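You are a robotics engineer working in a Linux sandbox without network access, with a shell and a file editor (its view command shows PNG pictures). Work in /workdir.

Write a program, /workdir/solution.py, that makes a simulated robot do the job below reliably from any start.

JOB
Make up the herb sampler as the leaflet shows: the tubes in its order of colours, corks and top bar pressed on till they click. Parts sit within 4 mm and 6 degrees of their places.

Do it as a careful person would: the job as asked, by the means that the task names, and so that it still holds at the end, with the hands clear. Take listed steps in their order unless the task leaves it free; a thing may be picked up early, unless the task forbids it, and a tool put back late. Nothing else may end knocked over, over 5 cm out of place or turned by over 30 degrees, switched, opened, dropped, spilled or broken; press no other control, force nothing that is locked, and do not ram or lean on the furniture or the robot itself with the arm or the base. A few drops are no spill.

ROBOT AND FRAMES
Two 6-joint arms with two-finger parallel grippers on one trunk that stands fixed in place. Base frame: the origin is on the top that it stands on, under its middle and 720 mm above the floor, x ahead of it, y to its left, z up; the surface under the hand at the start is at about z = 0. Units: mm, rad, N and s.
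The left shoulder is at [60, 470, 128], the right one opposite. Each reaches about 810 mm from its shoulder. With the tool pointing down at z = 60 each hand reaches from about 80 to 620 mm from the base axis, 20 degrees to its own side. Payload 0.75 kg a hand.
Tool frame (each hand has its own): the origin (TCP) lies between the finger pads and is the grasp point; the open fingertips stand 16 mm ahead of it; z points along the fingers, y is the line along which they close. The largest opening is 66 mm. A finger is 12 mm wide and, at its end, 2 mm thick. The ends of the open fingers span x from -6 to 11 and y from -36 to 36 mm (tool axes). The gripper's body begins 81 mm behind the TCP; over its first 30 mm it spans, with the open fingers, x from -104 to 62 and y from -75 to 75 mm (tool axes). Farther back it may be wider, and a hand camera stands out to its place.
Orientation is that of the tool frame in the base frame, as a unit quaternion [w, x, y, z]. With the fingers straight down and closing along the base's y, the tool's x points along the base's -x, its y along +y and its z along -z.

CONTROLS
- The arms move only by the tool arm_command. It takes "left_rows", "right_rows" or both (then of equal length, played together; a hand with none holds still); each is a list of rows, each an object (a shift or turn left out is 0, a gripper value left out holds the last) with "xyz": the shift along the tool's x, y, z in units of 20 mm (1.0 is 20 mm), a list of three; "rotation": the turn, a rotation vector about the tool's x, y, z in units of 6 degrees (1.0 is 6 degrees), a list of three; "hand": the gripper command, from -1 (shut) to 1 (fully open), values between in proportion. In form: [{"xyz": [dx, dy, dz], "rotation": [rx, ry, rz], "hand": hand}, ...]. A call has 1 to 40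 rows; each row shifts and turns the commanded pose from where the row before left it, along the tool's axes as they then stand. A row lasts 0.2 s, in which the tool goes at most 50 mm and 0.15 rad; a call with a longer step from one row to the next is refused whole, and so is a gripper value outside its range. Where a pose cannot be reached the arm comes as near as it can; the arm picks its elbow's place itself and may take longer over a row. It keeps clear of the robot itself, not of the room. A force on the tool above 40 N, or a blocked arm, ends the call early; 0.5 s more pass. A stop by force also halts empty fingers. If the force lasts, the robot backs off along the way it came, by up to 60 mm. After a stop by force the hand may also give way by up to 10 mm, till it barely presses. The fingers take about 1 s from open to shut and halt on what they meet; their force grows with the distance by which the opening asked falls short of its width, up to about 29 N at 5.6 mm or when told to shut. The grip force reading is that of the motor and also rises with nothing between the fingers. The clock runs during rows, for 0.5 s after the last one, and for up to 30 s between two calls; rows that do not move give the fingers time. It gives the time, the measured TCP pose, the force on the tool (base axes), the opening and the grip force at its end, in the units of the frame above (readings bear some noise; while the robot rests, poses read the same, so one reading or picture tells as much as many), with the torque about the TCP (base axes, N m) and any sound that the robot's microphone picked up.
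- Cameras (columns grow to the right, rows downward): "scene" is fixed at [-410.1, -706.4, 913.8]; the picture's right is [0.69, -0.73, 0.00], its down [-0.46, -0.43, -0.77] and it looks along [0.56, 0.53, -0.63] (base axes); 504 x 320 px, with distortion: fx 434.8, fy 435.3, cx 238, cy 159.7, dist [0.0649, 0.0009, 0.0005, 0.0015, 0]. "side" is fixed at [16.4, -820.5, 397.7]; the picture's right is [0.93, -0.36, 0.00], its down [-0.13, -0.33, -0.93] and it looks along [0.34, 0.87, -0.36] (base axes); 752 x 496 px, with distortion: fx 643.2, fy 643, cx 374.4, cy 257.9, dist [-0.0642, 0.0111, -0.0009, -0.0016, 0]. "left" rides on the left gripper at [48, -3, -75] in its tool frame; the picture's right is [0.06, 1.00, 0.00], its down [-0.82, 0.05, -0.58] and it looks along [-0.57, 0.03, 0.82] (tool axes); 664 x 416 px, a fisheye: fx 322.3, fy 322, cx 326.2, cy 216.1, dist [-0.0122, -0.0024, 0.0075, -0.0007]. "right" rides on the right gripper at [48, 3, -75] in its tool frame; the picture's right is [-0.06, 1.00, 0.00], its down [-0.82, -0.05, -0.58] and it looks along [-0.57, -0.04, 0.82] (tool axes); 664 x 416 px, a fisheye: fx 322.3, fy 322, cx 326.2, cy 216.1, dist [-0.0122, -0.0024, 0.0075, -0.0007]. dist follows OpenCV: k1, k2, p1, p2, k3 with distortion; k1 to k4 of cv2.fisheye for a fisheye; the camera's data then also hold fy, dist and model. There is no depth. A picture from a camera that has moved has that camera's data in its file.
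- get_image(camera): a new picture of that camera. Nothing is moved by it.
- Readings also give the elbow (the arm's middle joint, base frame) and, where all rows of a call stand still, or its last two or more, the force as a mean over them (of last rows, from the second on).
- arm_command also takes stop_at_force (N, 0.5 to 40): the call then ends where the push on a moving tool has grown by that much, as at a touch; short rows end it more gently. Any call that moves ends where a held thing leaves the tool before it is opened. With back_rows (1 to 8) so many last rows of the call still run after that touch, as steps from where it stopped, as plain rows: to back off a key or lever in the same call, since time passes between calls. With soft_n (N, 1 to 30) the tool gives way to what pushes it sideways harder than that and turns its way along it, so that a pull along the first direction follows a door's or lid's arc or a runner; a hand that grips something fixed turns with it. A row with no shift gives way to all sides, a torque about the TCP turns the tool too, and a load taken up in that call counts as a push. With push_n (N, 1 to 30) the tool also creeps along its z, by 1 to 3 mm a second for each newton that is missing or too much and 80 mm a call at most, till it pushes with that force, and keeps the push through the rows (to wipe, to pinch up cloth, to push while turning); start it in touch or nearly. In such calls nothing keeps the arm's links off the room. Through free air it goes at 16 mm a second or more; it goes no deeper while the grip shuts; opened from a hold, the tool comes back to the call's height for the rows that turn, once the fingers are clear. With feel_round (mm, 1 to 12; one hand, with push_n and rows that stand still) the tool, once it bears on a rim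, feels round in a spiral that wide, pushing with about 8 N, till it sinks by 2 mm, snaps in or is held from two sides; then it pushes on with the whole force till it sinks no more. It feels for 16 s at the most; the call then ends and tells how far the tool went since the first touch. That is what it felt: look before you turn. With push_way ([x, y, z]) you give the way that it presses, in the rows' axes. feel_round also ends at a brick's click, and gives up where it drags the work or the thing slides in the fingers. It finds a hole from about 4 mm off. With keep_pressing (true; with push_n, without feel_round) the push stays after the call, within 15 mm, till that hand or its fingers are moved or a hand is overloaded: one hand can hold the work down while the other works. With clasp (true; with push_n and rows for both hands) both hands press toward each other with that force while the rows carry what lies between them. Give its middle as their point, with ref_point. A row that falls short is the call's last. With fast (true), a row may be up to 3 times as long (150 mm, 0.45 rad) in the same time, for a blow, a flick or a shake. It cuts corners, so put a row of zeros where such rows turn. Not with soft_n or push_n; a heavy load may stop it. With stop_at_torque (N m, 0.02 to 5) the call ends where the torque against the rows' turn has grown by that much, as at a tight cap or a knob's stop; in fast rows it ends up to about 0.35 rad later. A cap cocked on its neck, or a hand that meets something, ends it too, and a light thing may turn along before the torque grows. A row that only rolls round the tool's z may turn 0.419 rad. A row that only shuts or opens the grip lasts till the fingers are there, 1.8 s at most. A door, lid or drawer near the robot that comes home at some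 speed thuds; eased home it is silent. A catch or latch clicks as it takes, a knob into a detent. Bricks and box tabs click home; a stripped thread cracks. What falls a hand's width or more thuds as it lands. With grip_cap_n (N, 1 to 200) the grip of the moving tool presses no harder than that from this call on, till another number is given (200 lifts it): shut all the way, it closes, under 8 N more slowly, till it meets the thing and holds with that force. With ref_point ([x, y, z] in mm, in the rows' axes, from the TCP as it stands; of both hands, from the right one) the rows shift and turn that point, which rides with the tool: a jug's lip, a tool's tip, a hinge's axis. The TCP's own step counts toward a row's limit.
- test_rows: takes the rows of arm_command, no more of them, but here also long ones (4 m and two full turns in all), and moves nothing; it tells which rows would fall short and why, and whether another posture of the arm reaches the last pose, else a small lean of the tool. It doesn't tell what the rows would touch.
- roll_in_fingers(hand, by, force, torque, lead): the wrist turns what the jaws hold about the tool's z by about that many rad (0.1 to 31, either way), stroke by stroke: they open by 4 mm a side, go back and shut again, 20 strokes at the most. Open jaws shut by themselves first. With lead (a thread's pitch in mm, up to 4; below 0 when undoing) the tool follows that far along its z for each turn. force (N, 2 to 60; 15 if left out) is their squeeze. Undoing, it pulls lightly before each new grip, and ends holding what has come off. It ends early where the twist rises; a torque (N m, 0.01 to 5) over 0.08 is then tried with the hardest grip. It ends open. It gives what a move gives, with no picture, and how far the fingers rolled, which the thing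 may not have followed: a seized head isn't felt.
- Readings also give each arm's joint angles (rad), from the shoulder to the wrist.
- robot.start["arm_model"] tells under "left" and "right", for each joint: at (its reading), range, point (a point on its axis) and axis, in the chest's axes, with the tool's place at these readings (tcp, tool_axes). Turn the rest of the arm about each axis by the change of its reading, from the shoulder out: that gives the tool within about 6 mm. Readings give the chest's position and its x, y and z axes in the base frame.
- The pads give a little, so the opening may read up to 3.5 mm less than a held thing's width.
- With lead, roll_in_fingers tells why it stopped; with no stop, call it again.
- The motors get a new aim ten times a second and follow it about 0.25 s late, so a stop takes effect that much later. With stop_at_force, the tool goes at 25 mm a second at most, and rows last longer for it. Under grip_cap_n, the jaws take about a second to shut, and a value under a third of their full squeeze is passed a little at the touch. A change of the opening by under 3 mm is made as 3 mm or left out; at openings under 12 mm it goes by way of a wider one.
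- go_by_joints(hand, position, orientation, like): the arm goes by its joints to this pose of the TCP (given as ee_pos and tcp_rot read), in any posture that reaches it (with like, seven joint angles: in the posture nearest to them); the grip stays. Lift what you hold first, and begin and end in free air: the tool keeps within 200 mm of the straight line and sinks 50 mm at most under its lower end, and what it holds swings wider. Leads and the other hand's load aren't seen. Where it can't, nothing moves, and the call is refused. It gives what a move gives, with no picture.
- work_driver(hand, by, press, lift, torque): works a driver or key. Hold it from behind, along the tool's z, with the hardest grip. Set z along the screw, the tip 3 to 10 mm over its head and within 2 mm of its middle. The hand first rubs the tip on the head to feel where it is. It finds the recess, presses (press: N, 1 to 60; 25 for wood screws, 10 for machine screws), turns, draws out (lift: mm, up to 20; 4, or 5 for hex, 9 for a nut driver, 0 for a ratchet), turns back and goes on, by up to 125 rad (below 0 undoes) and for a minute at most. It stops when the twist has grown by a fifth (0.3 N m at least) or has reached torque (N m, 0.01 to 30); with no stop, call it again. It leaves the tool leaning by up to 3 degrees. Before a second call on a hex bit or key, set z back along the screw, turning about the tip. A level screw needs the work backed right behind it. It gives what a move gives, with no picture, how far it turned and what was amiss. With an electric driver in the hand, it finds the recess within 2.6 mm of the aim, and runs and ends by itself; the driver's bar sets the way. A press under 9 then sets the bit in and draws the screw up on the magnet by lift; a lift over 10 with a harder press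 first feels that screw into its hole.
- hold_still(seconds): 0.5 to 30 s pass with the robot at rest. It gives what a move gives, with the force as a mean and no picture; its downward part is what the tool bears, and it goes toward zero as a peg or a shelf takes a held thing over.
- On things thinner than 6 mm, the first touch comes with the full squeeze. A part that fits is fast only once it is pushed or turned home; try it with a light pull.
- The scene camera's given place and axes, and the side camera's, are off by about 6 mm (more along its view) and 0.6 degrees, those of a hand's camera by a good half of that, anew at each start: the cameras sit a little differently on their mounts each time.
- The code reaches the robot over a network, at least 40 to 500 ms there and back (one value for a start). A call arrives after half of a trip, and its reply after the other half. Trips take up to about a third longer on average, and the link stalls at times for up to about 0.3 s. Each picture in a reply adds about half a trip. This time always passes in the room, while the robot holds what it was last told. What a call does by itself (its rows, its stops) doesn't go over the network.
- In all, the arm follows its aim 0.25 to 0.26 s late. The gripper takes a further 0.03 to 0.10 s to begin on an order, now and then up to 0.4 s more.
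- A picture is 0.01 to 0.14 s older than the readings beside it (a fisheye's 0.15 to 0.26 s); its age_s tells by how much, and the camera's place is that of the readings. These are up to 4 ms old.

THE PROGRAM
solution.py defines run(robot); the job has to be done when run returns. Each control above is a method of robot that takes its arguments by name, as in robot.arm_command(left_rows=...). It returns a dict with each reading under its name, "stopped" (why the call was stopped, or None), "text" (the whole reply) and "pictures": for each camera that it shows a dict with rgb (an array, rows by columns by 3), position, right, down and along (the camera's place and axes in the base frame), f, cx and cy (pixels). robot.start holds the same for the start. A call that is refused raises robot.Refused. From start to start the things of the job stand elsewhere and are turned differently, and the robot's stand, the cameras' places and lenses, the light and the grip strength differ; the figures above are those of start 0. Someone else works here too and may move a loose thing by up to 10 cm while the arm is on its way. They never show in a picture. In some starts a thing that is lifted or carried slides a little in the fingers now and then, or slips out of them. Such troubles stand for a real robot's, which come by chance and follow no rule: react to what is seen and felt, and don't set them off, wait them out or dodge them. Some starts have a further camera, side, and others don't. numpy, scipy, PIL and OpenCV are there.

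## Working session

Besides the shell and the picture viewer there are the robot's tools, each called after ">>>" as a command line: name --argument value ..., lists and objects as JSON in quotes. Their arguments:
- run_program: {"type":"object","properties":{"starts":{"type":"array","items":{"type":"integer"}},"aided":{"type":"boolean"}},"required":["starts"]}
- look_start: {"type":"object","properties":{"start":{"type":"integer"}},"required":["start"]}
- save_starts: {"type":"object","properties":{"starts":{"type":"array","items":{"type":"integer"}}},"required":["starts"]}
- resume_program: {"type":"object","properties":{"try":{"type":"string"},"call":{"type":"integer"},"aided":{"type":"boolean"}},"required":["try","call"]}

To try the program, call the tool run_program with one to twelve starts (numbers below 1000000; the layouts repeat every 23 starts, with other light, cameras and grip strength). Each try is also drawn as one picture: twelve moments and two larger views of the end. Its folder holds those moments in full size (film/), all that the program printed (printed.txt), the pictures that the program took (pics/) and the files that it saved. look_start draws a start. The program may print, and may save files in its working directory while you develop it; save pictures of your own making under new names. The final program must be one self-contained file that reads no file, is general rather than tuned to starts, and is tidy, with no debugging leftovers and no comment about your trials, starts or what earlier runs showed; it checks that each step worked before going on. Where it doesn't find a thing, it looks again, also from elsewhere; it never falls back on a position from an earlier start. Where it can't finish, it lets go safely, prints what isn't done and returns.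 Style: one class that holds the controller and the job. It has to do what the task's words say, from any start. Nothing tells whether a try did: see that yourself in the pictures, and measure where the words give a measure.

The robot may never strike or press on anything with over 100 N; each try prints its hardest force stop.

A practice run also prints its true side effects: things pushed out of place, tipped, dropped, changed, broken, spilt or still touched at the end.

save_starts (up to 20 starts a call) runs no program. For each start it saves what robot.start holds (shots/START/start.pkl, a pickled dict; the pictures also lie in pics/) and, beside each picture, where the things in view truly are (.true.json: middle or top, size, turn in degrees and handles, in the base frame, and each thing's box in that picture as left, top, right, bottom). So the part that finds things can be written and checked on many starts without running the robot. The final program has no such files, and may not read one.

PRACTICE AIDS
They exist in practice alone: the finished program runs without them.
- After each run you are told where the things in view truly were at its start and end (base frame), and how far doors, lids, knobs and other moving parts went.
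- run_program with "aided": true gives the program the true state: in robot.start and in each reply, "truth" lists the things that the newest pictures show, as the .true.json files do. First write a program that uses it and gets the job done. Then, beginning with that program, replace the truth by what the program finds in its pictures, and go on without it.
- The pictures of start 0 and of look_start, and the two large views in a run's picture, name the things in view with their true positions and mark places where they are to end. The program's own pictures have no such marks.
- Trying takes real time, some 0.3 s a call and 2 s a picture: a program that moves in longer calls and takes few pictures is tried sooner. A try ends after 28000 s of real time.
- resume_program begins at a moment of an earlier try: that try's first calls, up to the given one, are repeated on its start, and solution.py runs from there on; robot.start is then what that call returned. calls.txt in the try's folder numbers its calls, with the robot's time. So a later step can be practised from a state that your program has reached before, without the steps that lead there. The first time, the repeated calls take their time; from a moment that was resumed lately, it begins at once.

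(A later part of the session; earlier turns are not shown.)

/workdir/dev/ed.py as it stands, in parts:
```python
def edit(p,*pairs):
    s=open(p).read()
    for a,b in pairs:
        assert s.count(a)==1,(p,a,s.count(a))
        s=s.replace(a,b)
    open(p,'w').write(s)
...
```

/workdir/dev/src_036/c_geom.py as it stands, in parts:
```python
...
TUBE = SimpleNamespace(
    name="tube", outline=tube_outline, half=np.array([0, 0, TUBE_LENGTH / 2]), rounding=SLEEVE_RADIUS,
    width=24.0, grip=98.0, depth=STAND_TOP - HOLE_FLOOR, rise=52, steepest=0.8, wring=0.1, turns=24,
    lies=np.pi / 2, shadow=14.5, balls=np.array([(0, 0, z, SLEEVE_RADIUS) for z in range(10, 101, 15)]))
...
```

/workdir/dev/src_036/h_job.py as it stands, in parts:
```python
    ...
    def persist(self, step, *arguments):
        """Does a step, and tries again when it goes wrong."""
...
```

```bash
cd /workdir/dev; cat src/h_job.py
```

```text
    # ------------------------------------------------------------ looking round

    def park(self, arm):
        if arm.side * self.pose(arm)[1, 3] < 300 or self.pose(arm)[2, 3] < 190:
            self.travel(arm, lookout(arm, PARKING))

    def views(self, arm, poses):
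        """A picture from each of these poses that the hand can get to."""
        for pose in poses:
            self.park(self.other(arm))
            try:
                self.travel(arm, pose, None if arm.load else FULL_OPENING)
            except NoWay:
                continue
            yield self.look(arm)

    def gazes(self, arm, point=None):
        """Poses that look at the stand, or at one point of it, from many sides."""
        return [gaze(arm, apply(self.stand(), (arm.side * x, 0, STAND_TOP) if point is None else point), *how)
                for x, *how in GAZES]

    def survey_stand(self):
        """Looks from here and there until the stand is found."""
        for arm in sorted(self.arms, key=lambda arm: bool(arm.load)):
            places = [lookout(arm, place) for place in STAND_VIEWS]
            for view in self.views(arm, places + (self.gazes(arm) if self.places else [])):
                if self.find_stand(view):
                    self.stand_lost, self.stand_sure = False, True
                    return
        raise Trouble("the stand is not to be seen")

    def calibrate(self, arm):
        """Looks at the stand from several sides until one set of the arm's errors explains the pictures."""
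        prior, views = (self.state.copy(), self.doubt.copy()), []
        for view in self.views(arm, self.gazes(arm)):
            views.append(view)
            for first in range(len(views)) if len(views) > 3 else ():
                if self.calibrate_mount(views) and self.find_stand(views[first]):
                    fits = [self.track_stand(each, 10) for each in views[first + 1:] + views[:first]]
                    if sum(bool(found) and found.share > 0.75 for found in fits) >= 3:
                        self.plate += sum(self.plate_side(each) for each in views)
                        return
                self.state, self.doubt = (part.copy() for part in prior)
        self.stand_lost = True
        raise Trouble(f"the {arm.name} camera does not make out the stand")

    def survey(self, kind, enough):
        """Looks for parts of a kind, first where one was lost, until there are enough."""
        arms, places = self.arms[::-1] if kind is CORK else self.arms, np.roll(TABLE_VIEWS, -self.setbacks, axis=0)
        lookouts = [(arm, lookout(arm, place)) for arm, place in product(arms, places)]
        if self.lost is not None:
            sighted = CAMERA + 320 * CLEAR_SIGHT
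            lookouts.sort(key=lambda pair: np.linalg.norm(apply(pair[1], sighted)[:2] - self.lost[:2]))
        for arm, pose in lookouts:
            for view in self.views(arm, [] if enough() else [pose]):
                self.note(view, kind)
        self.lost = None

    def survey_plate(self):
        """Learns which side of the stand is its front."""
        for arm in self.arms:
            for view in self.views(arm, (pose for pose in self.gazes(arm) if abs(self.plate) < 3)):
                self.plate += self.plate_side(view) if self.track_stand(view) else 0
        if not self.plate:
            raise Trouble("the stand's label plate is not to be seen")

    def survey_leaflet(self):
        """Finds the tubes afresh, reads their order, and lists the places to fill in the order of the steps."""
        self.forget(*self.loose(TUBE))
        self.survey(TUBE, lambda: len(self.loose(TUBE)) >= 6)
        tubes = sorted(self.loose(TUBE), key=lambda tube: -tube.share)[:6]
        if len(tubes) < 6:
            raise Trouble(f"only {len(tubes)} tubes are to be seen")
        self.note_block(tubes)
        for view in chain(*(self.views(arm, [lookout(arm, place) for place in LEAFLET_VIEWS]) for arm in self.arms)):
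            self.note(view, BAR)
            order = self.read_leaflet(view, tubes)
            if order:
                break
        else:
            raise Trouble("the leaflet cannot be read")
        holes = HOLES if self.plate < 0 else HOLES[::-1]
        row = [make_place(TUBE, f"tube {k + 1}", holes[k], HOLE_FLOOR, order[k].colour) for k in range(6)]
        for step in (row[:3], row[3:]):
            self.places += sorted(step, key=lambda place: place.seat[0, 3])
        for x in HOLES[[2, 1, 0, 3, 4, 5]]:
            self.places.append(make_place(CORK, f"cork {list(holes).index(x) + 1}", x, CORK_SEAT))
        self.places.append(make_place(BAR, "top bar", 0, POST_TOP))

    def all_found(self, kind):
        return len(self.loose(kind)) >= sum(place.kind is kind and not place.filled for place in self.places)

    def observe(self, arm):
        """Measures the stand and the held part in one picture."""
        view, before = self.look(arm), self.stand()
        if not (self.track_stand(view) or self.stand_sure):
            self.stand_lost = True
            raise Trouble("the stand is not where it was")
        if np.linalg.norm(gap(self.stand(), before) * [1, 1, 1, 150, 150, 150]) > 12:
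            raise Trouble("the stand has moved")
        if arm.load:
            self.check_load(view, arm)
        return view

    def inspect(self, place):
        """Looks at a place from up to four sides; the pose of its part there, or None if it is empty."""
        point, misses = middle_of(place.kind, place.seat), 0
        arms = sorted(self.arms, key=lambda arm: np.linalg.norm(self.pose(arm)[:3, 3] - apply(self.stand(), point)))
        for view in chain([self.look(arms[0])], *(self.views(arm, self.gazes(arm, point)) for arm in arms)):
            tracked, pose = self.track_stand(view), self.measure(view, place)
            misses += bool(tracked)
            if pose is not None or misses == 4:
                return pose
        self.stand_lost = True
        raise Trouble(f"the place of {place.name} is not to be seen")

    # ------------------------------------------------------------ handling

    def over_stand(self, point):
        return (abs(apply(inverse(self.stand()), point)[:2]) < STAND_HALF).all()

    def confirm(self, view, part):
        """Measures a part from close by, and calls for a new plan if it has moved or has gone from the table."""
        kind, before = part.kind, part.pose
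        if not self.locate(view, part) and before[2, 3] < CORK_SEAT - 10:
            self.forget(part)
            self.note(view, kind)
            self.lost = before[:3, 3]
            raise Trouble(f"the {kind.name} is not where it was")
        if (np.linalg.norm(middle_of(kind, part.pose) - middle_of(kind, before)) > 10
                or np.linalg.norm((part.pose - before)[:3, 0 if kind is BAR else 2]) > 0.2):
            raise Trouble(f"the {kind.name} has moved")

    def take(self, part, plan):
        """Has a close look at a part, and picks it up."""
        arm, kind, (facing, lean, roll) = plan.arm, part.kind, plan.way
        middle, along, self.recent = middle_of(kind, part.pose), self.long_way(part), part
        ahead = heading(middle - arm.points[1])
        # A hand that leans far sees badly, so it first looks from above.
        above = [gaze(arm, middle, arm.side * np.degrees(way), 10, distance) for distance, way
                 in product((160, 220), (facing, ahead + wrapped(facing - ahead) / 2, ahead)) if lean > 0.5]
        view = next(self.views(arm, above), None)
        if view:
            self.confirm(view, part)
        self.park(self.other(arm))
        self.travel(arm, backed(self.grip(part, *plan.way)[0], 50), kind.width + TAKE)
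        (self.locate if view else self.confirm)(self.look(arm), part)
        facing += 0 if along is None else wrapped(self.long_way(part) - along)
        tool, held = self.grip(part, facing, lean, roll)
        self.move(arm, backed(tool, 30), tool, speed=14)
        self.settle(arm, PAD, tool, 1.5)
        part.held = shifted(held, apply(inverse(self.pose(arm)), tool[:3, 3]) * (1, 0, 1))
        # Fingers that have landed on something would overturn it if they shut.
        if self.miss(arm, PAD, tool)[2] > -8:
            self.set_opening(arm, 0)
        part.width = self.opening(arm)
        if not -5.5 < part.width - kind.width < 3.5:
            self.lost = middle
            self.forget(part)
            self.set_opening(arm, kind.width + TAKE)
            self.move(arm, backed(tool, 50), speed=14, free=False)
            raise Trouble(f"the fingers missed the {kind.name}")
        self.forget(part)
        arm.load = part
        self.move(arm, shifted(tool, LIFT * UP), speed=10, free=False)

    def carry(self, arm, targets, rise, steepest):
        """Brings the held part to `rise` over the best of the target poses; which that is, or None."""
        tools, opening = [target @ inverse(arm.load.held) for target in targets], arm.load.kind.width + LET_GO
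        self.park(self.other(arm))
        left = list(range(len(tools)))
        for _ in range(6):
            choice = self.choose(arm, [tools[k] for k in left], opening, self.solids(), rise, steepest, leeway=1)
            if choice is None:
                break
            index = left.pop(choice[1])
            try:
                self.travel(arm, shifted(tools[index], rise * UP))
                return index
            except NoWay:
                continue
        return None

    def release(self, arm):
        self.move(arm, self.pose(arm), free=False)
        self.set_opening(arm, self.opening(arm) + LET_GO)
        arm.load = None

    def withdraw(self, arm):
        self.move(arm, backed(self.pose(arm), 50), speed=12, free=False)

    def set_down(self, arm, poses):
        """Sets the held part on the table, in one of these poses. A cork may be a little tilted from it."""
        part = arm.load
        for tilt in (0, 0.1, -0.1) if part.kind is CORK else (0,):
            ends = [pose @ make_pose(rotation=turn((0, tilt, 0))) for pose in poses]
            index = self.carry(arm, ends, LIFT, STEEPEST)
            if index is not None:
                break
        else:
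            raise NoWay(f"the {part.kind.name} cannot be set down")
        self.check_load(self.look(arm), arm)
        self.move(arm, shifted(ends[index], 7 * UP) @ inverse(part.held), speed=12)
        self.lower(arm, 24)
        self.release(arm)
        part.pose = poses[index]
        self.parts.append(part)
        self.withdraw(arm)

    def put_aside(self, arm):
        """Gets rid of the held part: a cork goes to a free spot, the others go back where they were."""
        part, self.setbacks = arm.load, self.setbacks + 1
        poses = spins(part.pose, part.kind.turns)
        if part.kind is CORK:
            rests = [(0, 0), *product([CORK.lies], np.radians(np.arange(0, 360, 45)))]
            poses = [pose for spot, rest in product(self.free_spots()[:6], rests)
                     for pose in spins(resting(CORK, spot, 0, *rest))]
        self.set_down(arm, poses)

    def empty_hands(self):
        for arm in self.arms:
            if arm.load:
                self.put_aside(arm)

    def candidates(self, place):
        """The loose parts that would do for a place, the handiest first."""
        kind = place.kind
        parts = [part for part in self.loose(kind) if kind is not TUBE or self.belongs(part.colour) is place]
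        return sorted(parts, key=lambda part: (part is not self.recent, tilt_of(part.pose) > 0.5, -part.pose[1, 3]))

    def fetch(self, place, targets):
        """Takes up a part for a place, or gets one a step nearer to that."""
        kind = place.kind
        self.survey(kind, lambda: self.candidates(place) and (self.lost is None or self.all_found(kind)))
        for self.margin, part in product((BODY_MARGIN, BODY_MARGIN / 2, 0), self.candidates(place)):
            plan, stopover = self.plan(part, targets, kind.rise, kind.steepest, self.solids(part)), None
            if plan is None:
                plan, stopover = self.plan_shift(part) if kind is BAR else self.plan_stopover(part, targets)
            if plan is None:
                continue
            # Once it is held, the top bar hides the stand from the hand that places it.
            for view in self.views(plan.arm, plan.stops[1:] if kind is BAR and not stopover else ()):
                self.track_stand(view)
            self.take(part, plan)
            if stopover:
                self.set_down(plan.arm, stopover)
            return
        self.forget(*self.candidates(place))
        raise Trouble(f"no {kind.name} is to be had")

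    def bring(self, place):
        """Brings a part over its place; returns the arm, and the part's pose to be in the stand's frame."""
        kind, seats = place.kind, spins(place.seat, place.kind.turns)
        for _ in range(8):
            targets = [self.stand() @ seat for seat in seats]
            arm = self.left if self.left.load else self.right
            if not arm.load:
                self.fetch(place, targets)
                continue
            index = self.carry(arm, targets, kind.rise, kind.steepest)
            if index is not None:
                return arm, seats[index]
            self.put_aside(arm)
        raise Trouble(f"no {kind.name} can be brought to its place")

    def over(self, arm, seat, height):
        """The tool pose that holds the load so high over its seat in the stand."""
        return self.stand() @ shifted(seat, height * UP) @ inverse(arm.load.held)

    def height_over(self, arm, seat):
        return (self.pose(arm) @ arm.load.held)[2, 3] - seat[2, 3]

    def watch(self, arm):
        """The other hand measures the held top bar and the stand from the side."""
        watcher = self.other(arm)
        for x, y, z, facing, lean in BAR_VIEWS:
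            axes = tool_axes(self.state[26] - np.pi / 2 + watcher.side * np.radians(facing), np.radians(lean))
            goal = make_pose(apply(self.stand(), (watcher.side * x, y, z)), axes)
            try:
                if np.linalg.norm(gap(goal, self.pose(watcher))) > 8:
                    self.travel(watcher, goal, FULL_OPENING)
            except NoWay:
                continue
            if self.check_load(self.observe(watcher), arm):
                return

    def line_up(self, arm, seat, height):
        """Measures stand and load close together, and holds the load so high over its seat."""
        bar, foot = arm.load.kind is BAR, arm.load.held[:3, 3]
        if bar:
            self.check_load(self.look(arm), arm)
        else:
            self.observe(arm)
        for _ in range(4):
            goal = self.over(arm, seat, height)
            self.move(arm, goal, speed=8)
            (self.watch if bar else self.observe)(arm)
            if np.linalg.norm(apply(self.over(arm, seat, height) - goal, foot)) < 3.5:
                return

    def enter(self, arm, mouth):
        """Lets the held part sink in at a mouth, with a twist wherever it sticks; True if it went in."""
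        kind, foot, goal = arm.load.kind, arm.load.held[:3, 3], -5
        self.settle(arm, foot, self.over(arm, mouth, 4), 0.6)
        for _ in range(6):
            self.ease(arm, foot, self.over(arm, mouth, goal))
            if self.height_over(arm, mouth) > max(goal + 2, -8):
                self.wring(arm, foot, kind.wring)
            height = self.height_over(arm, mouth)
            if height < -8:
                return True
            goal = height - 2 if height > -2.5 else max(height - 6, -11.5)
        return kind is CORK and height < -4.5

    def insert(self, arm, seat):
        """Puts the held part into its place, as far as it goes without force."""
        kind = arm.load.kind
        for offset in ((0, 0), (0, 0), (1.5, 0), (-1.5, 0), (0, 1.5), (0, -1.5)):
            self.line_up(arm, seat, kind.depth + 8)
            mouth = shifted(seat, (*offset, kind.depth))
            if self.enter(arm, mouth):
                if kind is TUBE:
                    self.move(arm, self.over(arm, seat, -5), speed=5, free=False)
                if self.height_over(arm, seat) < 8:
                    return
            self.move(arm, self.over(arm, mouth, 14), speed=8, free=False)
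            self.setbacks += 1
        if kind is CORK:
            self.put_aside(arm)
        raise Trouble(f"the {kind.name} does not go in")

    def thumb(self, place, proud):
        """Presses with shut fingertips on a part that stands so proud of its seat, until it clicks."""
        spot = apply(place.seat, (2 * place.kind.half[2] + proud) * UP)
        top, options = apply(self.stand(), spot), []
        for arm in self.arms:
            ahead = heading(top - arm.points[1])
            tools = [make_pose(top + 14 * UP - axes @ TIP, axes) for axes in
                     (tool_axes(ahead + twisted, lean) for twisted, lean in product((0, -0.4, 0.4), LEANS[5:10]))]
            choice = self.choose(arm, tools, 0, self.solids(), 10, 0.62)
            if choice:
                options.append((choice[0] + np.linalg.norm(self.pose(arm)[:3, 3] - top) / 80, arm, tools[choice[1]]))
        if not options:
            raise NoWay(f"no hand can press on {place.name}")
        _, arm, tool = min(options, key=lambda option: option[0])
        self.park(self.other(arm))
        self.travel(arm, tool, 0)
        self.observe(arm)
        tool, floor = shifted(tool, apply(self.stand(), spot) - top), top[2] - proud - 4
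        self.settle(arm, TIP, shifted(tool, -6 * UP), 1.2)
        self.ease(arm, TIP, shifted(tool, -15 * UP))
        place.presses += 1
        self.press(arm, TIP, floor)
        if not self.clicked and apply(self.pose(arm), TIP)[2] < floor:
            place.filled, self.lost = False, top
        self.move(arm, backed(tool, 10), speed=8, free=False)

    # ------------------------------------------------------------ the job

    def free_bar(self):
        """Shifts the top bar if it lies where it could not be put on from once the stand is full."""
        self.empty_hands()
        self.survey(BAR, lambda: self.all_found(BAR))
        self.margin = BODY_MARGIN / 2
        for bar in self.loose(BAR):
            plan, poses = (None, None) if self.plan_bar(bar, bar.pose) else self.plan_shift(bar)
            if plan:
                self.take(bar, plan)
                self.set_down(plan.arm, poses)

    def put(self, place):
        """Gets a part into a place and checks it. After a mishap this carries on from where things stand."""
        kind = place.kind
        if not (place.filled or place.presses) and self.lost is not None and self.over_stand(self.lost):
            place.filled = self.inspect(place) is not None
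        if not place.filled:
            arm, seat = self.bring(place)
            self.insert(arm, seat)
            self.release(arm)
            place.filled, place.presses = True, 0
            self.withdraw(arm)
        pose, seat, self.lost = self.inspect(place), self.stand() @ place.seat, None
        if pose is None:
            place.filled, self.lost = False, seat[:3, 3]
            raise Trouble(f"{place.name} is not in its place")
        off = np.linalg.norm(apply(pose - seat, kind.balls[:, :3]), axis=1).max()
        askew = tilt_of(pose) > 0.25 or off > (3.5 if place.presses > 1 else 8.5)
        if askew and (kind is not CORK or place.presses):
            place.filled, place.presses = False, 0
            self.recent = SimpleNamespace(kind=kind, pose=pose, colour=place.colour)
            self.parts.append(self.recent)
            raise Trouble(f"{place.name} sits askew")
        if kind is not TUBE and not self.clicked:
            self.thumb(place, max(0, (pose - seat)[2, 3] - 1))
            if not self.clicked:
                raise Trouble(f"{place.name} does not click")
        place.done = True

    def recover(self):
        """Takes the arms in hand, as after a stop, and looks for the stand if that is needed."""
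        for arm in self.arms:
            self.anchor(arm)
        if self.stand_lost:
            self.survey_stand()

    def persist(self, step, *arguments):
        """Does a step, and tries again when it goes wrong."""
        self.clicked, self.stand_sure, self.setbacks, self.margin = False, False, 0, BODY_MARGIN
        for attempt in range(12):
            try:
                if attempt:
                    self.recover()
                return step(*arguments)
            except Trouble as trouble:
                last, self.setbacks = trouble, self.setbacks + 1
        raise last

    def clear_away(self):
        """Sets down what the hands still hold and takes them out of the way."""
        self.empty_hands()
        for arm in self.arms:
            self.park(arm)

    def run(self):
        try:
            self.persist(self.recover)
            self.persist(self.calibrate, self.left)
            self.persist(self.calibrate, self.right)
            self.persist(self.survey_plate)
            self.persist(self.survey_leaflet)
            for kind in (BAR, CORK):
                self.persist(self.survey, kind, lambda: self.all_found(kind))
            self.board = [solid_of(CORK, cork.pose) for cork in self.loose(CORK) if tilt_of(cork.pose) < 0.5]
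            self.persist(self.free_bar)
            for place in self.places:
                self.persist(self.put, place)
        except Trouble as trouble:
            missing = ", ".join(place.name for place in self.places if not place.done) or "the whole sampler"
            print(f"Stopped, because {trouble}. Not done: {missing}.")
        try:
            self.persist(self.clear_away)
        except Trouble as trouble:
            print(f"The hands are not clear, because {trouble}.")
```

```bash
cd /workdir/dev; cat src/g_plan.py; cat src/b_const.py
```

```text
    # ------------------------------------------------------------ planning

    def other(self, arm):
        return self.right if arm is self.left else self.left

    def solids(self, without=None):
        """All that stands on the table, and the clutter that there may be beyond the outermost parts."""
        solids = [(level_pose(*POLE[0], 0), 900 * UP, POLE[1]), *self.fixtures.values(), *self.stand_solids()]
        solids += [(level_pose(400, y + side * 500, 0), np.array([500, 500, CLUTTER_HEIGHT]), 0.0)
                   for y, side in zip(self.span, (-1, 1))]
        return solids + [solid_of(part.kind, part.pose) for part in self.parts if part is not without]

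    def route(self, arm, start, goal, balls, solids, thorough=False):
        """The corners of the shortest of some ways over and in front of things that keeps clear; or None."""
        ends, front = np.array([start[:3, 3], goal[:3, 3]]), self.stand()[:3, 1]
        tight = room([start, goal], balls, solids, BODY_MARGIN) - 1.5

        def clear(corners, margin):
            poses = np.array([pose for leg in zip(corners, corners[1:]) for pose in trace(arm, *leg, 9, False)])
            need = np.minimum(margin, (tight + 0.1 * np.linalg.norm(poses[:, None, :3, 3] - ends, axis=2)).min(1))
            return (room(poses, balls, solids, BODY_MARGIN) > need).all() and follow(arm, poses, reserve=0.25)

        def ways_out(pose, margin, chance):
            home = unit((arm.points[1] - pose[:3, 3]) * (1, 1, 0))
            ways = [[pose] + [shifted(pose, up * UP)] * (up > 0) + [shifted(pose, up * UP + out)] * int(out.any())
                    for up, out in product((0, 40, 90, 140), (0 * front, 70 * front, 130 * front, 90 * home + 30 * UP))]
            for way in self.random.choice(len(ways), chance):
                step = self.random.normal((0, 0, 60, 0, 0, 0), (70, 70, 50, 0.3, 0.3, 0.6))
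                corners = ways[way][:self.random.integers(1, 3)]
                ways.append(corners + [nudge(corners[-1], step)])
            return [way for way in ways if len(way) == 1 or clear(way, margin)]

        def length(pair):
            way = pair[0] + pair[1][::-1]
            return sum(np.linalg.norm(gap(*leg)[:3]) + 25 for leg in zip(way, way[1:]))

        if clear([start, goal], 15):
            return [goal]
        for margin, chance in ((15, 0), (10, 0), (6, 0), (6, 150))[:4 if thorough else 3]:
            pairs = product(ways_out(start, margin, chance), ways_out(goal, margin, chance))
            for out, into in sorted(pairs, key=length)[:600]:
                if clear([out[-1], into[-1]], margin):
                    return out[1:] + into[::-1]
        return None

    def travel(self, arm, goal, opening=None):
        """Goes to a pose without touching anything, with the hand or with what it holds."""
        balls, load = hand_balls(max(self.opening(arm), opening or 0)), arm.load
        if load:
            balls = np.vstack([balls, np.c_[apply(load.held, load.kind.balls[:, :3]), load.kind.balls[:, 3]]])
        beside, its_load = self.pose(self.other(arm)), self.other(arm).load
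        solids = self.solids() + [(beside @ make_pose((-20, 0, -115)), np.array([85, 76, 130]), 0.0)]
        solids += [solid_of(its_load.kind, beside @ its_load.held)] if its_load else []
        here, aside = self.pose(arm), shifted(lookout(arm, PARKING), 20 * UP)
        for thorough, stops in product((False, True), ([goal], [aside, goal])):
            if room(stops, balls, solids, 0).min() > 1 and follow(arm, [goal], reserve=0.25):
                legs = [self.route(arm, *leg, balls, solids, thorough) for leg in zip([here, aside], stops)]
                if all(legs):
                    return self.move(arm, *chain(*legs), opening=opening)
        raise NoWay(f"the {arm.name} arm finds no free way to {goal[:3, 3].round()}")

    def choose(self, arm, tools, opening, solids, rise, steepest, leeway=0):
        """Cost and index of the best tool pose that can be reached, left along the tool and risen from.

        With a leeway of 1 it goes a little further than a plan may. After setbacks chance has a say,
        so that the same thing is not tried again and again.
        """
        chains = [[tool, backed(tool, 25), backed(tool, 50), shifted(tool, rise * UP)] for tool in tools]
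        fair = [k for k, tool in enumerate(tools) if abs(lean_of(tool)) < steepest + 0.08 * leeway
                and abs(twist(arm, tool)) < 1.9 + 0.15 * leeway
                and max(stretch(arm, pose) for pose in chains[k]) < WRIST_REACH - 10 + 6 * leeway]
        spaces = room([chains[k] for k in fair], hand_balls(opening), solids, self.margin).min(1) if fair else ()
        options = []
        for k, space in zip(fair, spaces):
            tool, risen = chains[k][0], chains[k][-1]
            cost = ((lean_of(tool) - 0.2) / 0.25) ** 2 + (twist(arm, tool) / 0.8) ** 2 + 60 * abs(tool[2, 1])
            cost += max(0, 12 - space) ** 2 / 6 + max(0, stretch(arm, risen) - 550) / 20
            options += [(cost + self.random.uniform(0, 2 * self.setbacks), k)] if space > 2.5 - 1.5 * leeway else []
        for cost, k in sorted(options):
            if follow(arm, chains[k], reserve=0.35 - 0.05 * leeway):
                return cost, k
        return None

    def grip(self, part, facing, lean, roll=0.0):
        """The tool pose that takes hold of a part, and how the part then sits in the tool."""
        point, axes = apply(part.pose, part.kind.grip * UP), tool_axes(facing, lean)
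        point -= (point - middle_of(part.kind, part.pose)) @ axes[:, 1] * axes[:, 1]
        tips = hand_balls(0)[:2]
        floor = TRAY_FLOOR if part.kind is CORK and tilt_of(part.pose) < 2.6 else 2.0
        point[2] = max(point[2], floor - ((tips[:, :3] - PAD) @ axes[2] - tips[:, 3]).min() + 14 * abs(roll))
        held = inverse(make_pose(point - axes @ PAD, axes)) @ part.pose
        if part.kind is not BAR:
            held = held @ level_pose(0, 0, 0, heading(held[1, :3]) - np.pi / 2)
        axes = tool_axes(facing, lean, roll)
        return make_pose(point - axes @ PAD, axes), held

    def long_way(self, part):
        """The heading across which a part has to be gripped; None if any will do."""
        axis = part.pose[:3, 0 if part.kind is BAR else 2]
        return heading(axis) if abs(axis[2]) < 0.98 else None

    def plan(self, part, targets, rise, steepest, solids):
        """The best arm and grip with which to take a part to one of the target poses, or None."""
        plans, kind, along = [], part.kind, self.long_way(part)
        for arm, lean in product(self.arms, LEANS):
            if along is None:
                groups = [heading(part.pose[:3, 3] - arm.points[1]) + np.radians(np.arange(-90, 91, 15))]
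            else:
                groups = along + np.radians((0, 180, 90, 270) if kind is CORK else (0, 180))[:, None]
            for facings in groups:
                ways = list(product(facings, [lean], [0.0] if along is None else ROLLS))
                tools, helds = zip(*(self.grip(part, *way) for way in ways))
                end = self.choose(arm, [target @ inverse(helds[0]) for target in targets],
                                  kind.width + LET_GO, solids, rise, steepest)
                start = end and self.choose(arm, tools, kind.width + TAKE, solids, LIFT, STEEPEST)
                if start:
                    way = ways[start[1]]
                    plans.append(SimpleNamespace(cost=start[0] + end[0], arm=arm, way=way, stops=(
                        backed(tools[start[1]], 50), shifted(targets[end[1]] @ inverse(helds[0]), rise * UP))))
        for plan in sorted(plans, key=lambda plan: plan.cost)[:4]:
            parked, balls = lookout(plan.arm, PARKING), hand_balls(kind.width)
            if all(self.route(plan.arm, parked, stop, balls, solids) for stop in plan.stops):
                return plan
        return None

    def free_spots(self, without=None):
        """Places on the table with room around them, those near the robot and between the arms first.

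        The edge of the board would tip a part, so its surroundings are a last resort.
        """
        grid = np.mgrid[170:396:15, -330:331:30, 10:11].reshape(3, -1).T.astype(float)
        grid = grid[(distance_to(grid, self.solids(without)) > 48) & ((grid[:, 0] < 300) | (abs(grid[:, 1]) < 100))]
        grid = grid[distance_to(grid, self.board if self.margin else []) > 32]
        ranks = np.linalg.norm(grid - (220, -20, 0), axis=1) + 300 * (grid[:, 0] > 250)
        spots = []
        for spot in grid[np.argsort(ranks + self.random.uniform(0, 30 * self.setbacks, len(grid)))]:
            spots += [spot] if all(np.linalg.norm(spot - taken) > 55 for taken in spots) else []
        return spots

    def plan_stopover(self, part, targets):
        """A plan to set a tube or cork down so that it can go on from there, and the poses to set it in.

        It is stood up, best where the hand for its place can get it. Failing that, it is first laid
        the handy way round.
        """
        def plan_from(pose, *ends):
            return self.plan(SimpleNamespace(kind=kind, pose=pose), *ends, solids)

        kind, upright, spots, options = part.kind, tilt_of(part.pose) < 0.5, self.free_spots(part), []
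        stands, solids = [spins(resting(kind, spot, 0)) for spot in spots], self.solids(part)
        for standing in stands:
            plan = self.plan(part, standing, LIFT, STEEPEST, solids)
            then = plan and plan_from(standing[0], targets, kind.rise, kind.steepest)
            if then or plan and not (upright and self.margin):
                options.append((plan.cost + (then.cost if then else 25), plan, standing))
            if then and options[-1][0] < 12:
                break
        for spot in spots[:0 if options or upright else 10]:
            for toward in np.radians(np.arange(0, 360, 45)):
                lying = spins(resting(kind, spot, 0, kind.lies, toward))
                if distance_to(apply(lying[0], kind.balls[:, :3]), solids).min() > 35:
                    plan = self.plan(part, lying, LIFT, STEEPEST, solids)
                    then = plan and plan_from(lying[0], list(chain(*stands[:8])), LIFT, STEEPEST)
                    options += [(plan.cost + then.cost, plan, lying)] if then else []
            if len(options) > 3:
                break
        return min(options, key=lambda option: option[0], default=(0, None, None))[1:]

    def plan_bar(self, bar, pose):
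        """A plan to put the top bar on from this pose, with all the tubes and corks in the stand; or None."""
        *others, seat = [self.stand() @ place.seat for place in self.places]
        solids = self.solids(bar) + [solid_of(place.kind, other) for place, other in zip(self.places, others)]
        return self.plan(SimpleNamespace(kind=BAR, pose=pose), spins(seat, BAR.turns), BAR.rise, BAR.steepest, solids)

    def plan_shift(self, bar):
        """A plan to lay the top bar where it can be put on from, and the poses to lay it in."""
        solids, options = self.solids(bar), []
        spots = np.mgrid[160:491:15, -120:181:50, 0:1].reshape(3, -1).T
        for spot in sorted(spots, key=lambda spot: np.linalg.norm(spot - bar.pose[:3, 3])):
            poses = spins(level_pose(*spot, heading(bar.pose[:3, 0])), BAR.turns)
            if len(options) < 6 and distance_to(apply(poses[0], BAR.balls[:, :3]), solids).min() > 22:
                plan = self.plan(bar, poses, LIFT, STEEPEST, solids)
                then = plan and self.plan_bar(bar, poses[0])
                options += [(plan.cost + then.cost, plan, poses)] if then else []
        return min(options, key=lambda option: option[0], default=(0, None, None))[1:]


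# The kit. Each part has its origin in the middle of its underside and its z upward.
STAND_HALF, STAND_FOOT, STAND_TOP = (152.0, 40.0), 2.5, 40.0
STAND_PLAY = np.diag(np.square([0.5, 0.5, 0.7, 0.0025, 0.0025, 0.002]))
HOLES, HOLE_RADIUS, HOLE_FLOOR = 42.0 * (np.arange(6) - 2.5), 12.6, 10.0
POST_X, POST_RADIUS, POST_TOP = 138.0, 7.0, 134.0
PEG_RADIUS, PEG_TOP = 4.0, 146.0
TUBE_LENGTH, TUBE_BORE, HERB_TOP = 110.0, 10.7, 92.0
SLEEVE, SLEEVE_RADIUS = (44.0, 84.0), 12.7
PLUG_LENGTH, PLUG_RADIUS, PLUG_END = 11.0, 10.1, 8.35
CORK_HEIGHT, CORK_RADIUS = 22.8, 13.45
CORK_SEAT = HOLE_FLOOR + TUBE_LENGTH - PLUG_LENGTH
# How a cork rests on the level, and how with one end on the edge of the board.
CORK_TILTS, CORK_PROPPED = np.radians([0, 68, 92, 180]), np.radians([50, 110])
BAR_HALF, BAR_HEIGHT = (152.0, 15.0), 16.0
TRAY_FLOOR, BLOCK_HALF = 6.0, np.array([85.0, 55.0, 13.0])
# How a fallen tube may rest: on what level, with what tilt and toward where.
TUBE_RESTS = [(z, 0, 0) for z in (0, TRAY_FLOOR, HOLE_FLOOR, 2 * BLOCK_HALF[2], STAND_TOP)]
TUBE_RESTS += product((0, 2 * BLOCK_HALF[2], STAND_TOP), [np.pi / 2], np.radians(np.arange(0, 360, 12)))
TUBE_RESTS += product([TRAY_FLOOR], np.radians([25, 45, 70, 112]), np.radians(np.arange(0, 360, 15)))
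TABLE = (30, -540), (550, 1140)
# The leaflet leans away along its x. LEAFLET_ROW are the first and last sleeve of its finished picture.
LEAFLET_LENGTH, LEAFLET_WIDTH, LEAFLET_SLOPE = 328.0, 420.0, np.radians(54)
LEAFLET_ROW = np.array([(48.0, 65.0, 66.0), (40.0, -20.0, 55.0)])

# The robot.
JOINTS = [0, 1, 3, 4, 5, 6]
FINE_JOINTS = [1, 3, 4, 5]
STIFFNESS = np.array([43.0, 265.0, 227.0, 10.0, 37.0, 10.4]) * 1000
SURPLUS = 0.01
WRIST_REACH, ELBOW_FOLD = 596.0, 2.8
FULL_OPENING = 66.0
PAD, TIP = np.array([3.5, 0.0, 10.5]), np.array([7.0, 0.0, 15.8])
CAMERA, CLEAR_SIGHT = np.array([48.0, 0.0, -75.0]), np.array([-0.24, 0.0, 0.97])
FINGER_EDGES = (((12.6, 10.6, -4.2), (8.4, 2.4, 15.8), 14),
                ((8.4, 0.0, 15.8), (-1.2, 0.0, 15.8), 6),
                ((-1.2, 0.0, 15.8), (-16.0, 4.1, -24.2), 20))
FINGER_BORDER = np.array([(-40, 11, -72), (-16, 4.1, -24.2), (-1.2, 0, 15.8), (8.4, 0, 15.8),
                          (8.4, 2.4, 15.8), (15, 16, -17), (21, 20, -30), (22, 60, -32), (22, 200, -32)])
# Balls (x, y, z, radius) that fill a shut finger, and the rest of the hand.
FINGER_BALLS = np.array([(1, 1.5, 14, 2.2), (6.5, 1.5, 14, 2.2), (-1, 3.5, 6, 3.5), (8, 3.5, 6, 3.5),
                         (-3, 6.5, -5, 5), (9.5, 6.5, -5, 5), (-6, 10.5, -18, 7), (12.5, 10.5, -18, 7),
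                         (-8, 15, -33, 9.5), (17, 15, -33, 9.5), (-9, 17, -50, 10.5), (8, 17, -50, 10.5),
                         (26, 17, -50, 10.5), (-3, 17, -66, 10), (18, 17, -66, 10)])
HAND_BALLS = np.array([(x, y, -88, 15) for x in (-10, 17) for y in np.linspace(-62, 62, 9)]
                      + [(46, 0, -81, 16), (-45, 0, -112, 20), (-86, 6, -109, 20), (-86, -6, -109, 20),
                         (-75, 0, -135, 25), (0, 0, -135, 40), (0, 0, -190, 45)])
POLE = (60.0, 0.0), 42.0
BODY_MARGIN, CLUTTER_HEIGHT = 8.0, 38.0
# Grips to choose from; how much wider than a part the fingers open, and how far it is first lifted.
LEANS, ROLLS = np.radians([-48, -42, -34, -22, -10, 0, 10, 18, 26, 34, 42, 50]), np.radians([0, -7, 7, -13, 13])
TAKE, LET_GO, LIFT = 19.0, 13.0, 36.0
STEEPEST = 0.95
PRESSES = (5, 10, 14, 18, 21, 24, 26, 28)
# Where the left hand looks from: x, y, z, facing and lean (degrees). The right hand's are mirrored.
PARKING = (290, 370, 240, 0, 0)
STAND_VIEWS = ((250, 90, 250, 0, 0), (310, 150, 220, -50, 0), (200, 50, 200, -10, 15), (250, 250, 240, -10, 0))
LEAFLET_VIEWS = ((370, 60, 200, 0, 40), (250, 90, 250, 0, 0), (370, 190, 200, 0, 40),
                 (320, 10, 200, -15, 35), (330, 300, 200, -10, 35))
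TABLE_VIEWS = ((310, 330, 250, 0, 0), (250, 350, 230, 0, 15), (380, 210, 220, 0, 0), (300, 440, 230, -40, 10),
               (380, 350, 220, -20, 0), (260, 230, 230, 30, 10), (310, 150, 220, -50, 0), (250, 90, 250, 0, 0),
               (370, 40, 210, -10, 22), (190, 230, 230, -30, 0), (190, 90, 230, -70, 0), (430, 150, 210, -80, 10))
# The same in the stand's frame, for watching the top bar.
BAR_VIEWS = ((150, 65, 235, 0, 22), (180, 70, 235, -12, 24), (210, 75, 240, -25, 25), (200, 110, 230, -20, 32))
# Looks at the stand: at which of its x, with what facing and lean, and from how far.
GAZES = ((40, 0, 3, 260), (0, -15, 25, 280), (60, -50, 5, 250), (90, 25, 15, 240), (110, -25, 30, 260),
         (30, -75, 15, 250), (100, -35, 12, 240), (130, 0, 22, 250), (140, -60, 25, 260), (70, -5, 35, 300))
UP = np.array([0.0, 0.0, 1.0])


class Trouble(Exception):
    """A step did not work."""


class NoWay(Trouble):
    """A hand cannot get to a pose; it has not moved."""
```

```bash
cd /workdir/dev; cat ed.py | head -30; python3 - <<'E'
from ed import edit
edit('src/h_job.py', ('''            self.persist(self.free_bar)
            for place in self.places:
                self.persist(self.put, place)
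''','''            for place in self.places:
                if place.kind is TUBE:
                    self.persist(self.free_bar)
                self.persist(self.put, place)
'''))
E
./build.sh none.py; cat none.py; cat debug.py | head -120; grep -l "bar has moved\|bar is not where" ../runs/0{26,27,30,31,35}_*/log.txt
```

```text
def edit(p,*pairs):
    s=open(p).read()
    for a,b in pairs:
        assert s.count(a)==1,(p,a,s.count(a))
        s=s.replace(a,b)
    open(p,'w').write(s)
def between(p,a,b,new):
    s=open(p).read();i=s.index(a);j=s.index(b,i) if b else len(s);open(p,'w').write(s[:i]+new+s[j:])



# ================================================================ development harness
import pickle, os, sys, time, traceback, copy


def plain(reply):
    out = {k: v for k, v in reply.items() if k not in ("pictures",)}
    out["pictures"] = {c: {k: v for k, v in p.items() if k != "rgb"} for c, p in reply.get("pictures", {}).items()}
    return out


class Spy:
    """Passes calls on to the robot and keeps them for offline replay."""

    def __init__(self, robot):
        self.robot, self.start, self.Refused = robot, robot.start, robot.Refused
        self.calls, self.truth, self.now = [], {}, 0.0
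        self.file = open("log.txt", "w", buffering=1)

    def say(self, *words):
        print("[%d %.0fs]" % (len(self.calls), self.now), *words, file=self.file)

    def __getattr__(self, name):
        def call(**kwargs):
            try:
                reply = getattr(self.robot, name)(**kwargs)
            except self.robot.Refused as error:
                self.calls.append((name, kwargs, str(error)))
                self.say("REFUSED", name, error)
                raise
            self.calls.append((name, kwargs, plain(reply)))
            self.now = reply.get("time_s", self.now)
            for line in reply.get("text", "").split("\n"):
                if any(w in line.lower() for w in ("sound", "click", "thud", "heard")): self.say("SOUND", line[:200])
            if reply.get("stopped"):
                self.say("STOPPED", name, reply["stopped"])
            return reply
        return call


def flat(part):
    return part and {**vars(part), "kind": part.kind.name}


def dump(H):
    return copy.deepcopy(dict(places=[flat(p) for p in H.places], fixtures=H.fixtures, board=H.board, span=H.span, plate=H.plate, lost=H.lost, stand_lost=H.stand_lost,
                              parts=[flat(p) for p in H.parts], loads=[flat(a.load) for a in (H.left, H.right)]))


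def restore(H, world):
    kinds = {k.name: k for k in (TUBE, CORK, BAR)}
    back = lambda d: d and SimpleNamespace(**{**d, "kind": kinds[d["kind"]]})
    world = copy.deepcopy(world)
    H.parts = [back(p) for p in world.pop("parts")]
    if "slots" in world:
        colours = world["colours"] or [None] * 6
        H.places = [make_place(TUBE, "t", x, HOLE_FLOOR, c) for x, c in zip(HOLES, colours[::-1] if world["plate"] > 0 else colours)] + [make_place(CORK, "c", x, CORK_SEAT) for x in HOLES] + [make_place(BAR, "b", 0, POST_TOP)]
        for p, f in zip(H.places, world["slots"] + world["corked"] + [world["bar_on"]]): p.filled = p.done = f
        world["stand_lost"] = False
    else: H.places = [back(p) for p in world.pop("places")]
    for p in H.places: vars(p).setdefault("presses", 0)
    world.setdefault("span", (-430, 480))
    H.left.load, H.right.load = [back(p) for p in world.pop("loads")]
    vars(H).update(world)


def short(x):
    if isinstance(x, SimpleNamespace):
        if hasattr(x, "side"): return x.name[0].upper()
        if hasattr(x, "rgb"): return "v%d" % x.number
        if hasattr(x, "seat"): return x.name
        if hasattr(x, "way"): return "plan(%s %s c%.0f)" % (x.arm.name[0].upper(), np.degrees(x.way).round().astype(int).tolist(), x.cost)
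        if hasattr(x, "kind"): return "%s(%s t%.0f)" % (x.kind.name, middle_of(x.kind, x.pose).round(1).tolist(), np.degrees(tilt_of(x.pose)))
        if hasattr(x, "outline"): return x.name
        if hasattr(x, "share"): return "fit(%d %.2f)" % (x.hits, x.share)
    if isinstance(x, np.ndarray):
        if x.shape == (6,): return "%s%s" % (x[:3].round(1).tolist(), np.degrees(x[3:]).round(1).tolist())
        return str((x[:3, 3] if x.shape == (4, 4) else x).round(1).tolist())
    if isinstance(x, (list, tuple)): return "[%d]" % len(x) if len(x) > 6 else "[" + " ".join(map(short, x)) + "]"
    if callable(x): return ""
    return "%.2f" % x if isinstance(x, float) else str(x)


def traced(name, before=False):
    def method(self, *args, **kwargs):
        text = name + " " + " ".join(map(short, args))
        if before: self.say(">", text); self.tag = name
        try:
            result = getattr(HerbSampler, name)(self, *args, **kwargs)
        except Trouble as trouble:
            if not getattr(trouble, "told", 0): self.say("TROUBLE in", text, ":", trouble)
            trouble.told = 1
            raise
        if not before: self.say("   ", name, *map(short, args), "->", short(result))
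        return result
    return method


class Dev(HerbSampler):
    for _name in ("put", "take", "set_down", "put_aside", "insert", "recover", "survey_stand", "calibrate", "survey_leaflet", "inspect", "thumb"): locals()[_name] = traced(_name, True)
    for _name in ("locate", "find_stand", "plate_side", "find_tubes", "find_corks", "find_bars", "calibrate_mount", "carry"): locals()[_name] = traced(_name)

    def track_stand(self, view, *args):
        self.place(view); a, t = self.stand(), view.tool
        result = super().track_stand(view, *args)
        self.say("    track", short(view), None if result is None else short(gap(inverse(self.stand()) @ view.tool, inverse(a) @ t)), short(result))
        return result

    def check_load(self, view, arm):
        a = arm.load.held
        result = super().check_load(view, arm)
        self.say("    load", short(view), short(view.arm), short(result), short(gap(arm.load.held, a)))
        return result

    def measure(self, view, place):
        pose = super().measure(view, place)
        self.say("    measure", short(view), place.name, None if pose is None else short(gap(pose, self.stand() @ place.seat)))
        return pose

../runs/035_start156/log.txt
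../runs/035_start162/log.txt
../runs/035_start171/log.txt
```

```bash
cd /workdir/dev; grep -H "has moved\|is not where" ../runs/0{26,27,30,31,35}_*/log.txt | sed 's/..\/runs\///; s/TROUBLE in.* : //' | awk '{print}' | cut -c1-110 | head -70; cat t87.py; cat t87.out
```

```text
026_start43/log.txt:[250 454s] the cork is not where it was
026_start47/log.txt:[373 642s] the cork is not where it was
026_start48/log.txt:[268 546s] the cork is not where it was
026_start51/log.txt:[208 412s] the cork is not where it was
026_start52/log.txt:[245 392s] the cork is not where it was
027_start57/log.txt:[344 588s] the cork is not where it was
027_start62/log.txt:[142 232s] the stand is not where it was
027_start62/log.txt:[223 370s] the cork is not where it was
027_start63/log.txt:[385 684s] the cork is not where it was
030_start104/log.txt:[371 682s] the cork has moved
030_start104/log.txt:[376 702s] the cork has moved
030_start104/log.txt:[450 847s] the stand is not where it was
030_start105/log.txt:[217 347s] the cork is not where it was
030_start105/log.txt:[361 564s] the cork has moved
030_start107/log.txt:[879 1342s] the cork has moved
030_start108/log.txt:[139 250s] the stand is not where it was
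030_start110/log.txt:[351 742s] the cork has moved
030_start110/log.txt:[356 753s] the cork is not where it was
031_start113/log.txt:[306 480s] the cork is not where it was
031_start116/log.txt:[262 536s] the cork is not where it was
031_start120/log.txt:[306 530s] the cork is not where it was
035_start152/log.txt:[189 378s] the cork is not where it was
035_start152/log.txt:[194 390s] the cork has moved
035_start154/log.txt:[231 413s] the stand is not where it was
035_start155/log.txt:[350 561s] the cork is not where it was
035_start156/log.txt:[516 928s] the top bar is not where it was
035_start156/log.txt:[663 1179s] the top bar is not where it was
035_start156/log.txt:[759 1361s] the top bar is not where it was
035_start156/log.txt:[1177 2127s] the top bar is not where it was
035_start157/log.txt:[470 728s] the stand is not where it was
035_start160/log.txt:[153 260s] the stand is not where it was
035_start161/log.txt:[104 167s] the tube has moved
035_start162/log.txt:[482 813s] the top bar has moved
035_start171/log.txt:[384 593s] the stand is not where it was
035_start171/log.txt:[459 728s] the top bar is not where it was
import t52
from t52 import *
Base=t52.Run2;info={}
class Moved(Base):
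    def __init__(s,lay,seed):
        super().__init__(lay,seed);rng=np.random.default_rng(seed+5);what=('stand','stand','bar','block')[seed%4]
        tubes=s.loose(TUBE);s.note_block(tubes);bar=s.loose(BAR)[0]
        for _ in range(300):
            d=direction(rng.uniform(0,6.28))*rng.uniform(70,100)
            if what=='stand':
                pts=apply(s.stand(),np.mgrid[-152:153:19,-40:41:20,10:11].reshape(3,-1).T)+d;others=[*s.fixtures.values()]+[solid_of(p.kind,p.pose) for p in s.parts]
            elif what=='bar':
                pts=apply(bar.pose,np.mgrid[-152:153:19,-15:16:15,10:11].reshape(3,-1).T)+d;others=s.solids(bar)[:-1];others=[*s.fixtures.values(),*s.stand_solids()]+[solid_of(p.kind,p.pose) for p in s.parts if p is not bar]
            else:
                pts=apply(s.fixtures['block'][0],np.mgrid[-85:86:17,-55:56:22,0:1].reshape(3,-1).T)+d;others=[s.fixtures['leaflet'],*s.stand_solids(),solid_of(BAR,bar.pose)]
            if distance_to(pts,others).min()>12 and pts[:,0].max()<520: break
        else: d=np.zeros(3)
        if what=='stand': s.state[24:26]+=d[:2]
        for p in ([bar] if what=='bar' else tubes if what=='block' else []): p.pose=shifted(p.pose,d)
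        ys=[y for p in s.parts for y in apply(p.pose,p.kind.balls[:,:3])[:,1]];s.span=(min(ys)-40,max(ys)+40)
        info['t']='%s L%d %s '%(what,lay,d[:2].round().astype(int).tolist())
t52.Run2=Moved
def two(seed):
    r=one(seed);r=info['t']+r;print(r,flush=True);return r
if __name__=='__main__': pmap(two,[int(a) for a in sys.argv[1:]])
stand L0 [-78, -7] 0 15s coR-42!24 s
stand L1 [-78, -19] 1 11s s coL50!33
bar L6 [9, 94] 6 42s coR10!8 y coR50!21 s coR42!25 s coR-22!16 s
block L7 [0, 98] 7 18s coR50!12 s
bar L2 [12, -76] 2 35s s s coR10!4 y coL50!21 s
stand L8 [-53, -46] 8 14s coR50!27 s
block L3 [-46, 88] 3 18s coR-22!11 s
stand L9 [-85, 18] 9 13s s s
stand L4 [54, -57] 4 41s coR10!1 y coL50!21 s
bar L10 [18, -94] 10 33s coR26!1 y coL50!21 s
block L11 [-76, -34] 11 29s s coR-22!9 y coR50!22 s
stand L5 [-74, -6] 5 47s coR50!23 s coR26!3 y coR50!21 s coR50!32 s coR-34!16 s
stand L12 [-79, 39] 12 34s coR10!5 y coR50!21 s coR-42!29 s
bar L18 [-31, -84] 18 36s coR50!24 s s coR10!6 y coR50!21 s s
stand L13 [-74, 54] 13 27s coR-34!24 y coR50!25 s
bar L14 [16, -85] 14 10s s s
block L19 [-40, 72] 19 39s coR10!2 y coR50!22 s coR50!14 s
block L15 [-16, 82] 15 21s coR50!22 s coR-22!11 s
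stand L16 [-65, 34] 16 33s coR18!0 y coR50!25 s
stand L20 [-53, 52] 20 41s coR18!6 y coR50!25 s coR50!19 s
stand L17 [-96, 25] 17 41s coL50!25 s coR50!38 s coR-10!11 y coR50!34 s
stand L21 [-77, 4] 21 34s coR-10!6 y coR50!21 s
stand L1 [-77, -9] 24 15s s coR50!23 s
bar L22 [47, -61] 22 21s coR-22!12 s coR-42!24 s
block L0 [76, 25] 23 15s coR50!27 s
stand L2 [-71, 52] 25 24s s s coR-42!22 s
bar L3 [-31, -64] 26 17s coR-22!37 s <no top bar is to be had> <no top bar is to be had> FAILED
bar L7 [16, 71] 30 33s coR50!18 y coL50!28 s
block L4 [47, 74] 27 26s coR10!2 y coR50!25 s
block L8 [35, 74] 31 16s s coR-22!19 s
stand L9 [-35, 76] 32 10s s s s s
stand L10 [-77, 7] 33 17s coR50!16 s
stand L5 [-82, 30] 28 34s coR-42!29 s coR50!37 s coR-42!24 s coR-34!16 s
bar L11 [8, -89] 34 17s s coR-22!12 s <no top bar is to be had> <no top bar is to be had> FAILED
stand L6 [-93, 9] 29 26s coR42!12 s coR-42!34 coR26!36 s
stand L13 [-88, -6] 36 13s coR42!12 s
stand L14 [-59, -74] 37 9s 
block L12 [67, -26] 35 42s coR-42!35 s coR0!5 y coR50!22 s
bar L15 [-41, -58] 38 19s coR50!23 s coR-22!11 s <no top bar is to be had> <no top bar is to be had> FAILED
block L16 [56, 54] 39 12s coR50!35 s
bar L19 [-5, -92] 42 43s coR26!37 s coR0!5 y coR50!22 s
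stand L17 [-77, -38] 40 49s coR50!30 s coR-42!36 s coR10!5 y coR50!22 s
block L20 [-67, 57] 43 40s coR10!1 y coL50!21 s coR-34!17 s toL18!24m4
stand L21 [-57, 67] 44 23s s coR-22!12 s
stand L18 [-64, -68] 41 46s coR10!1 y coR-42!21 s coR50!24 s
stand L22 [-64, 45] 45 17s coR50!14 s coR50!36 s
bar L0 [17, -75] 46 41s coR10!8 y coR50!22 s
block L1 [-70, -8] 47 16s s s coR34!35 s
```

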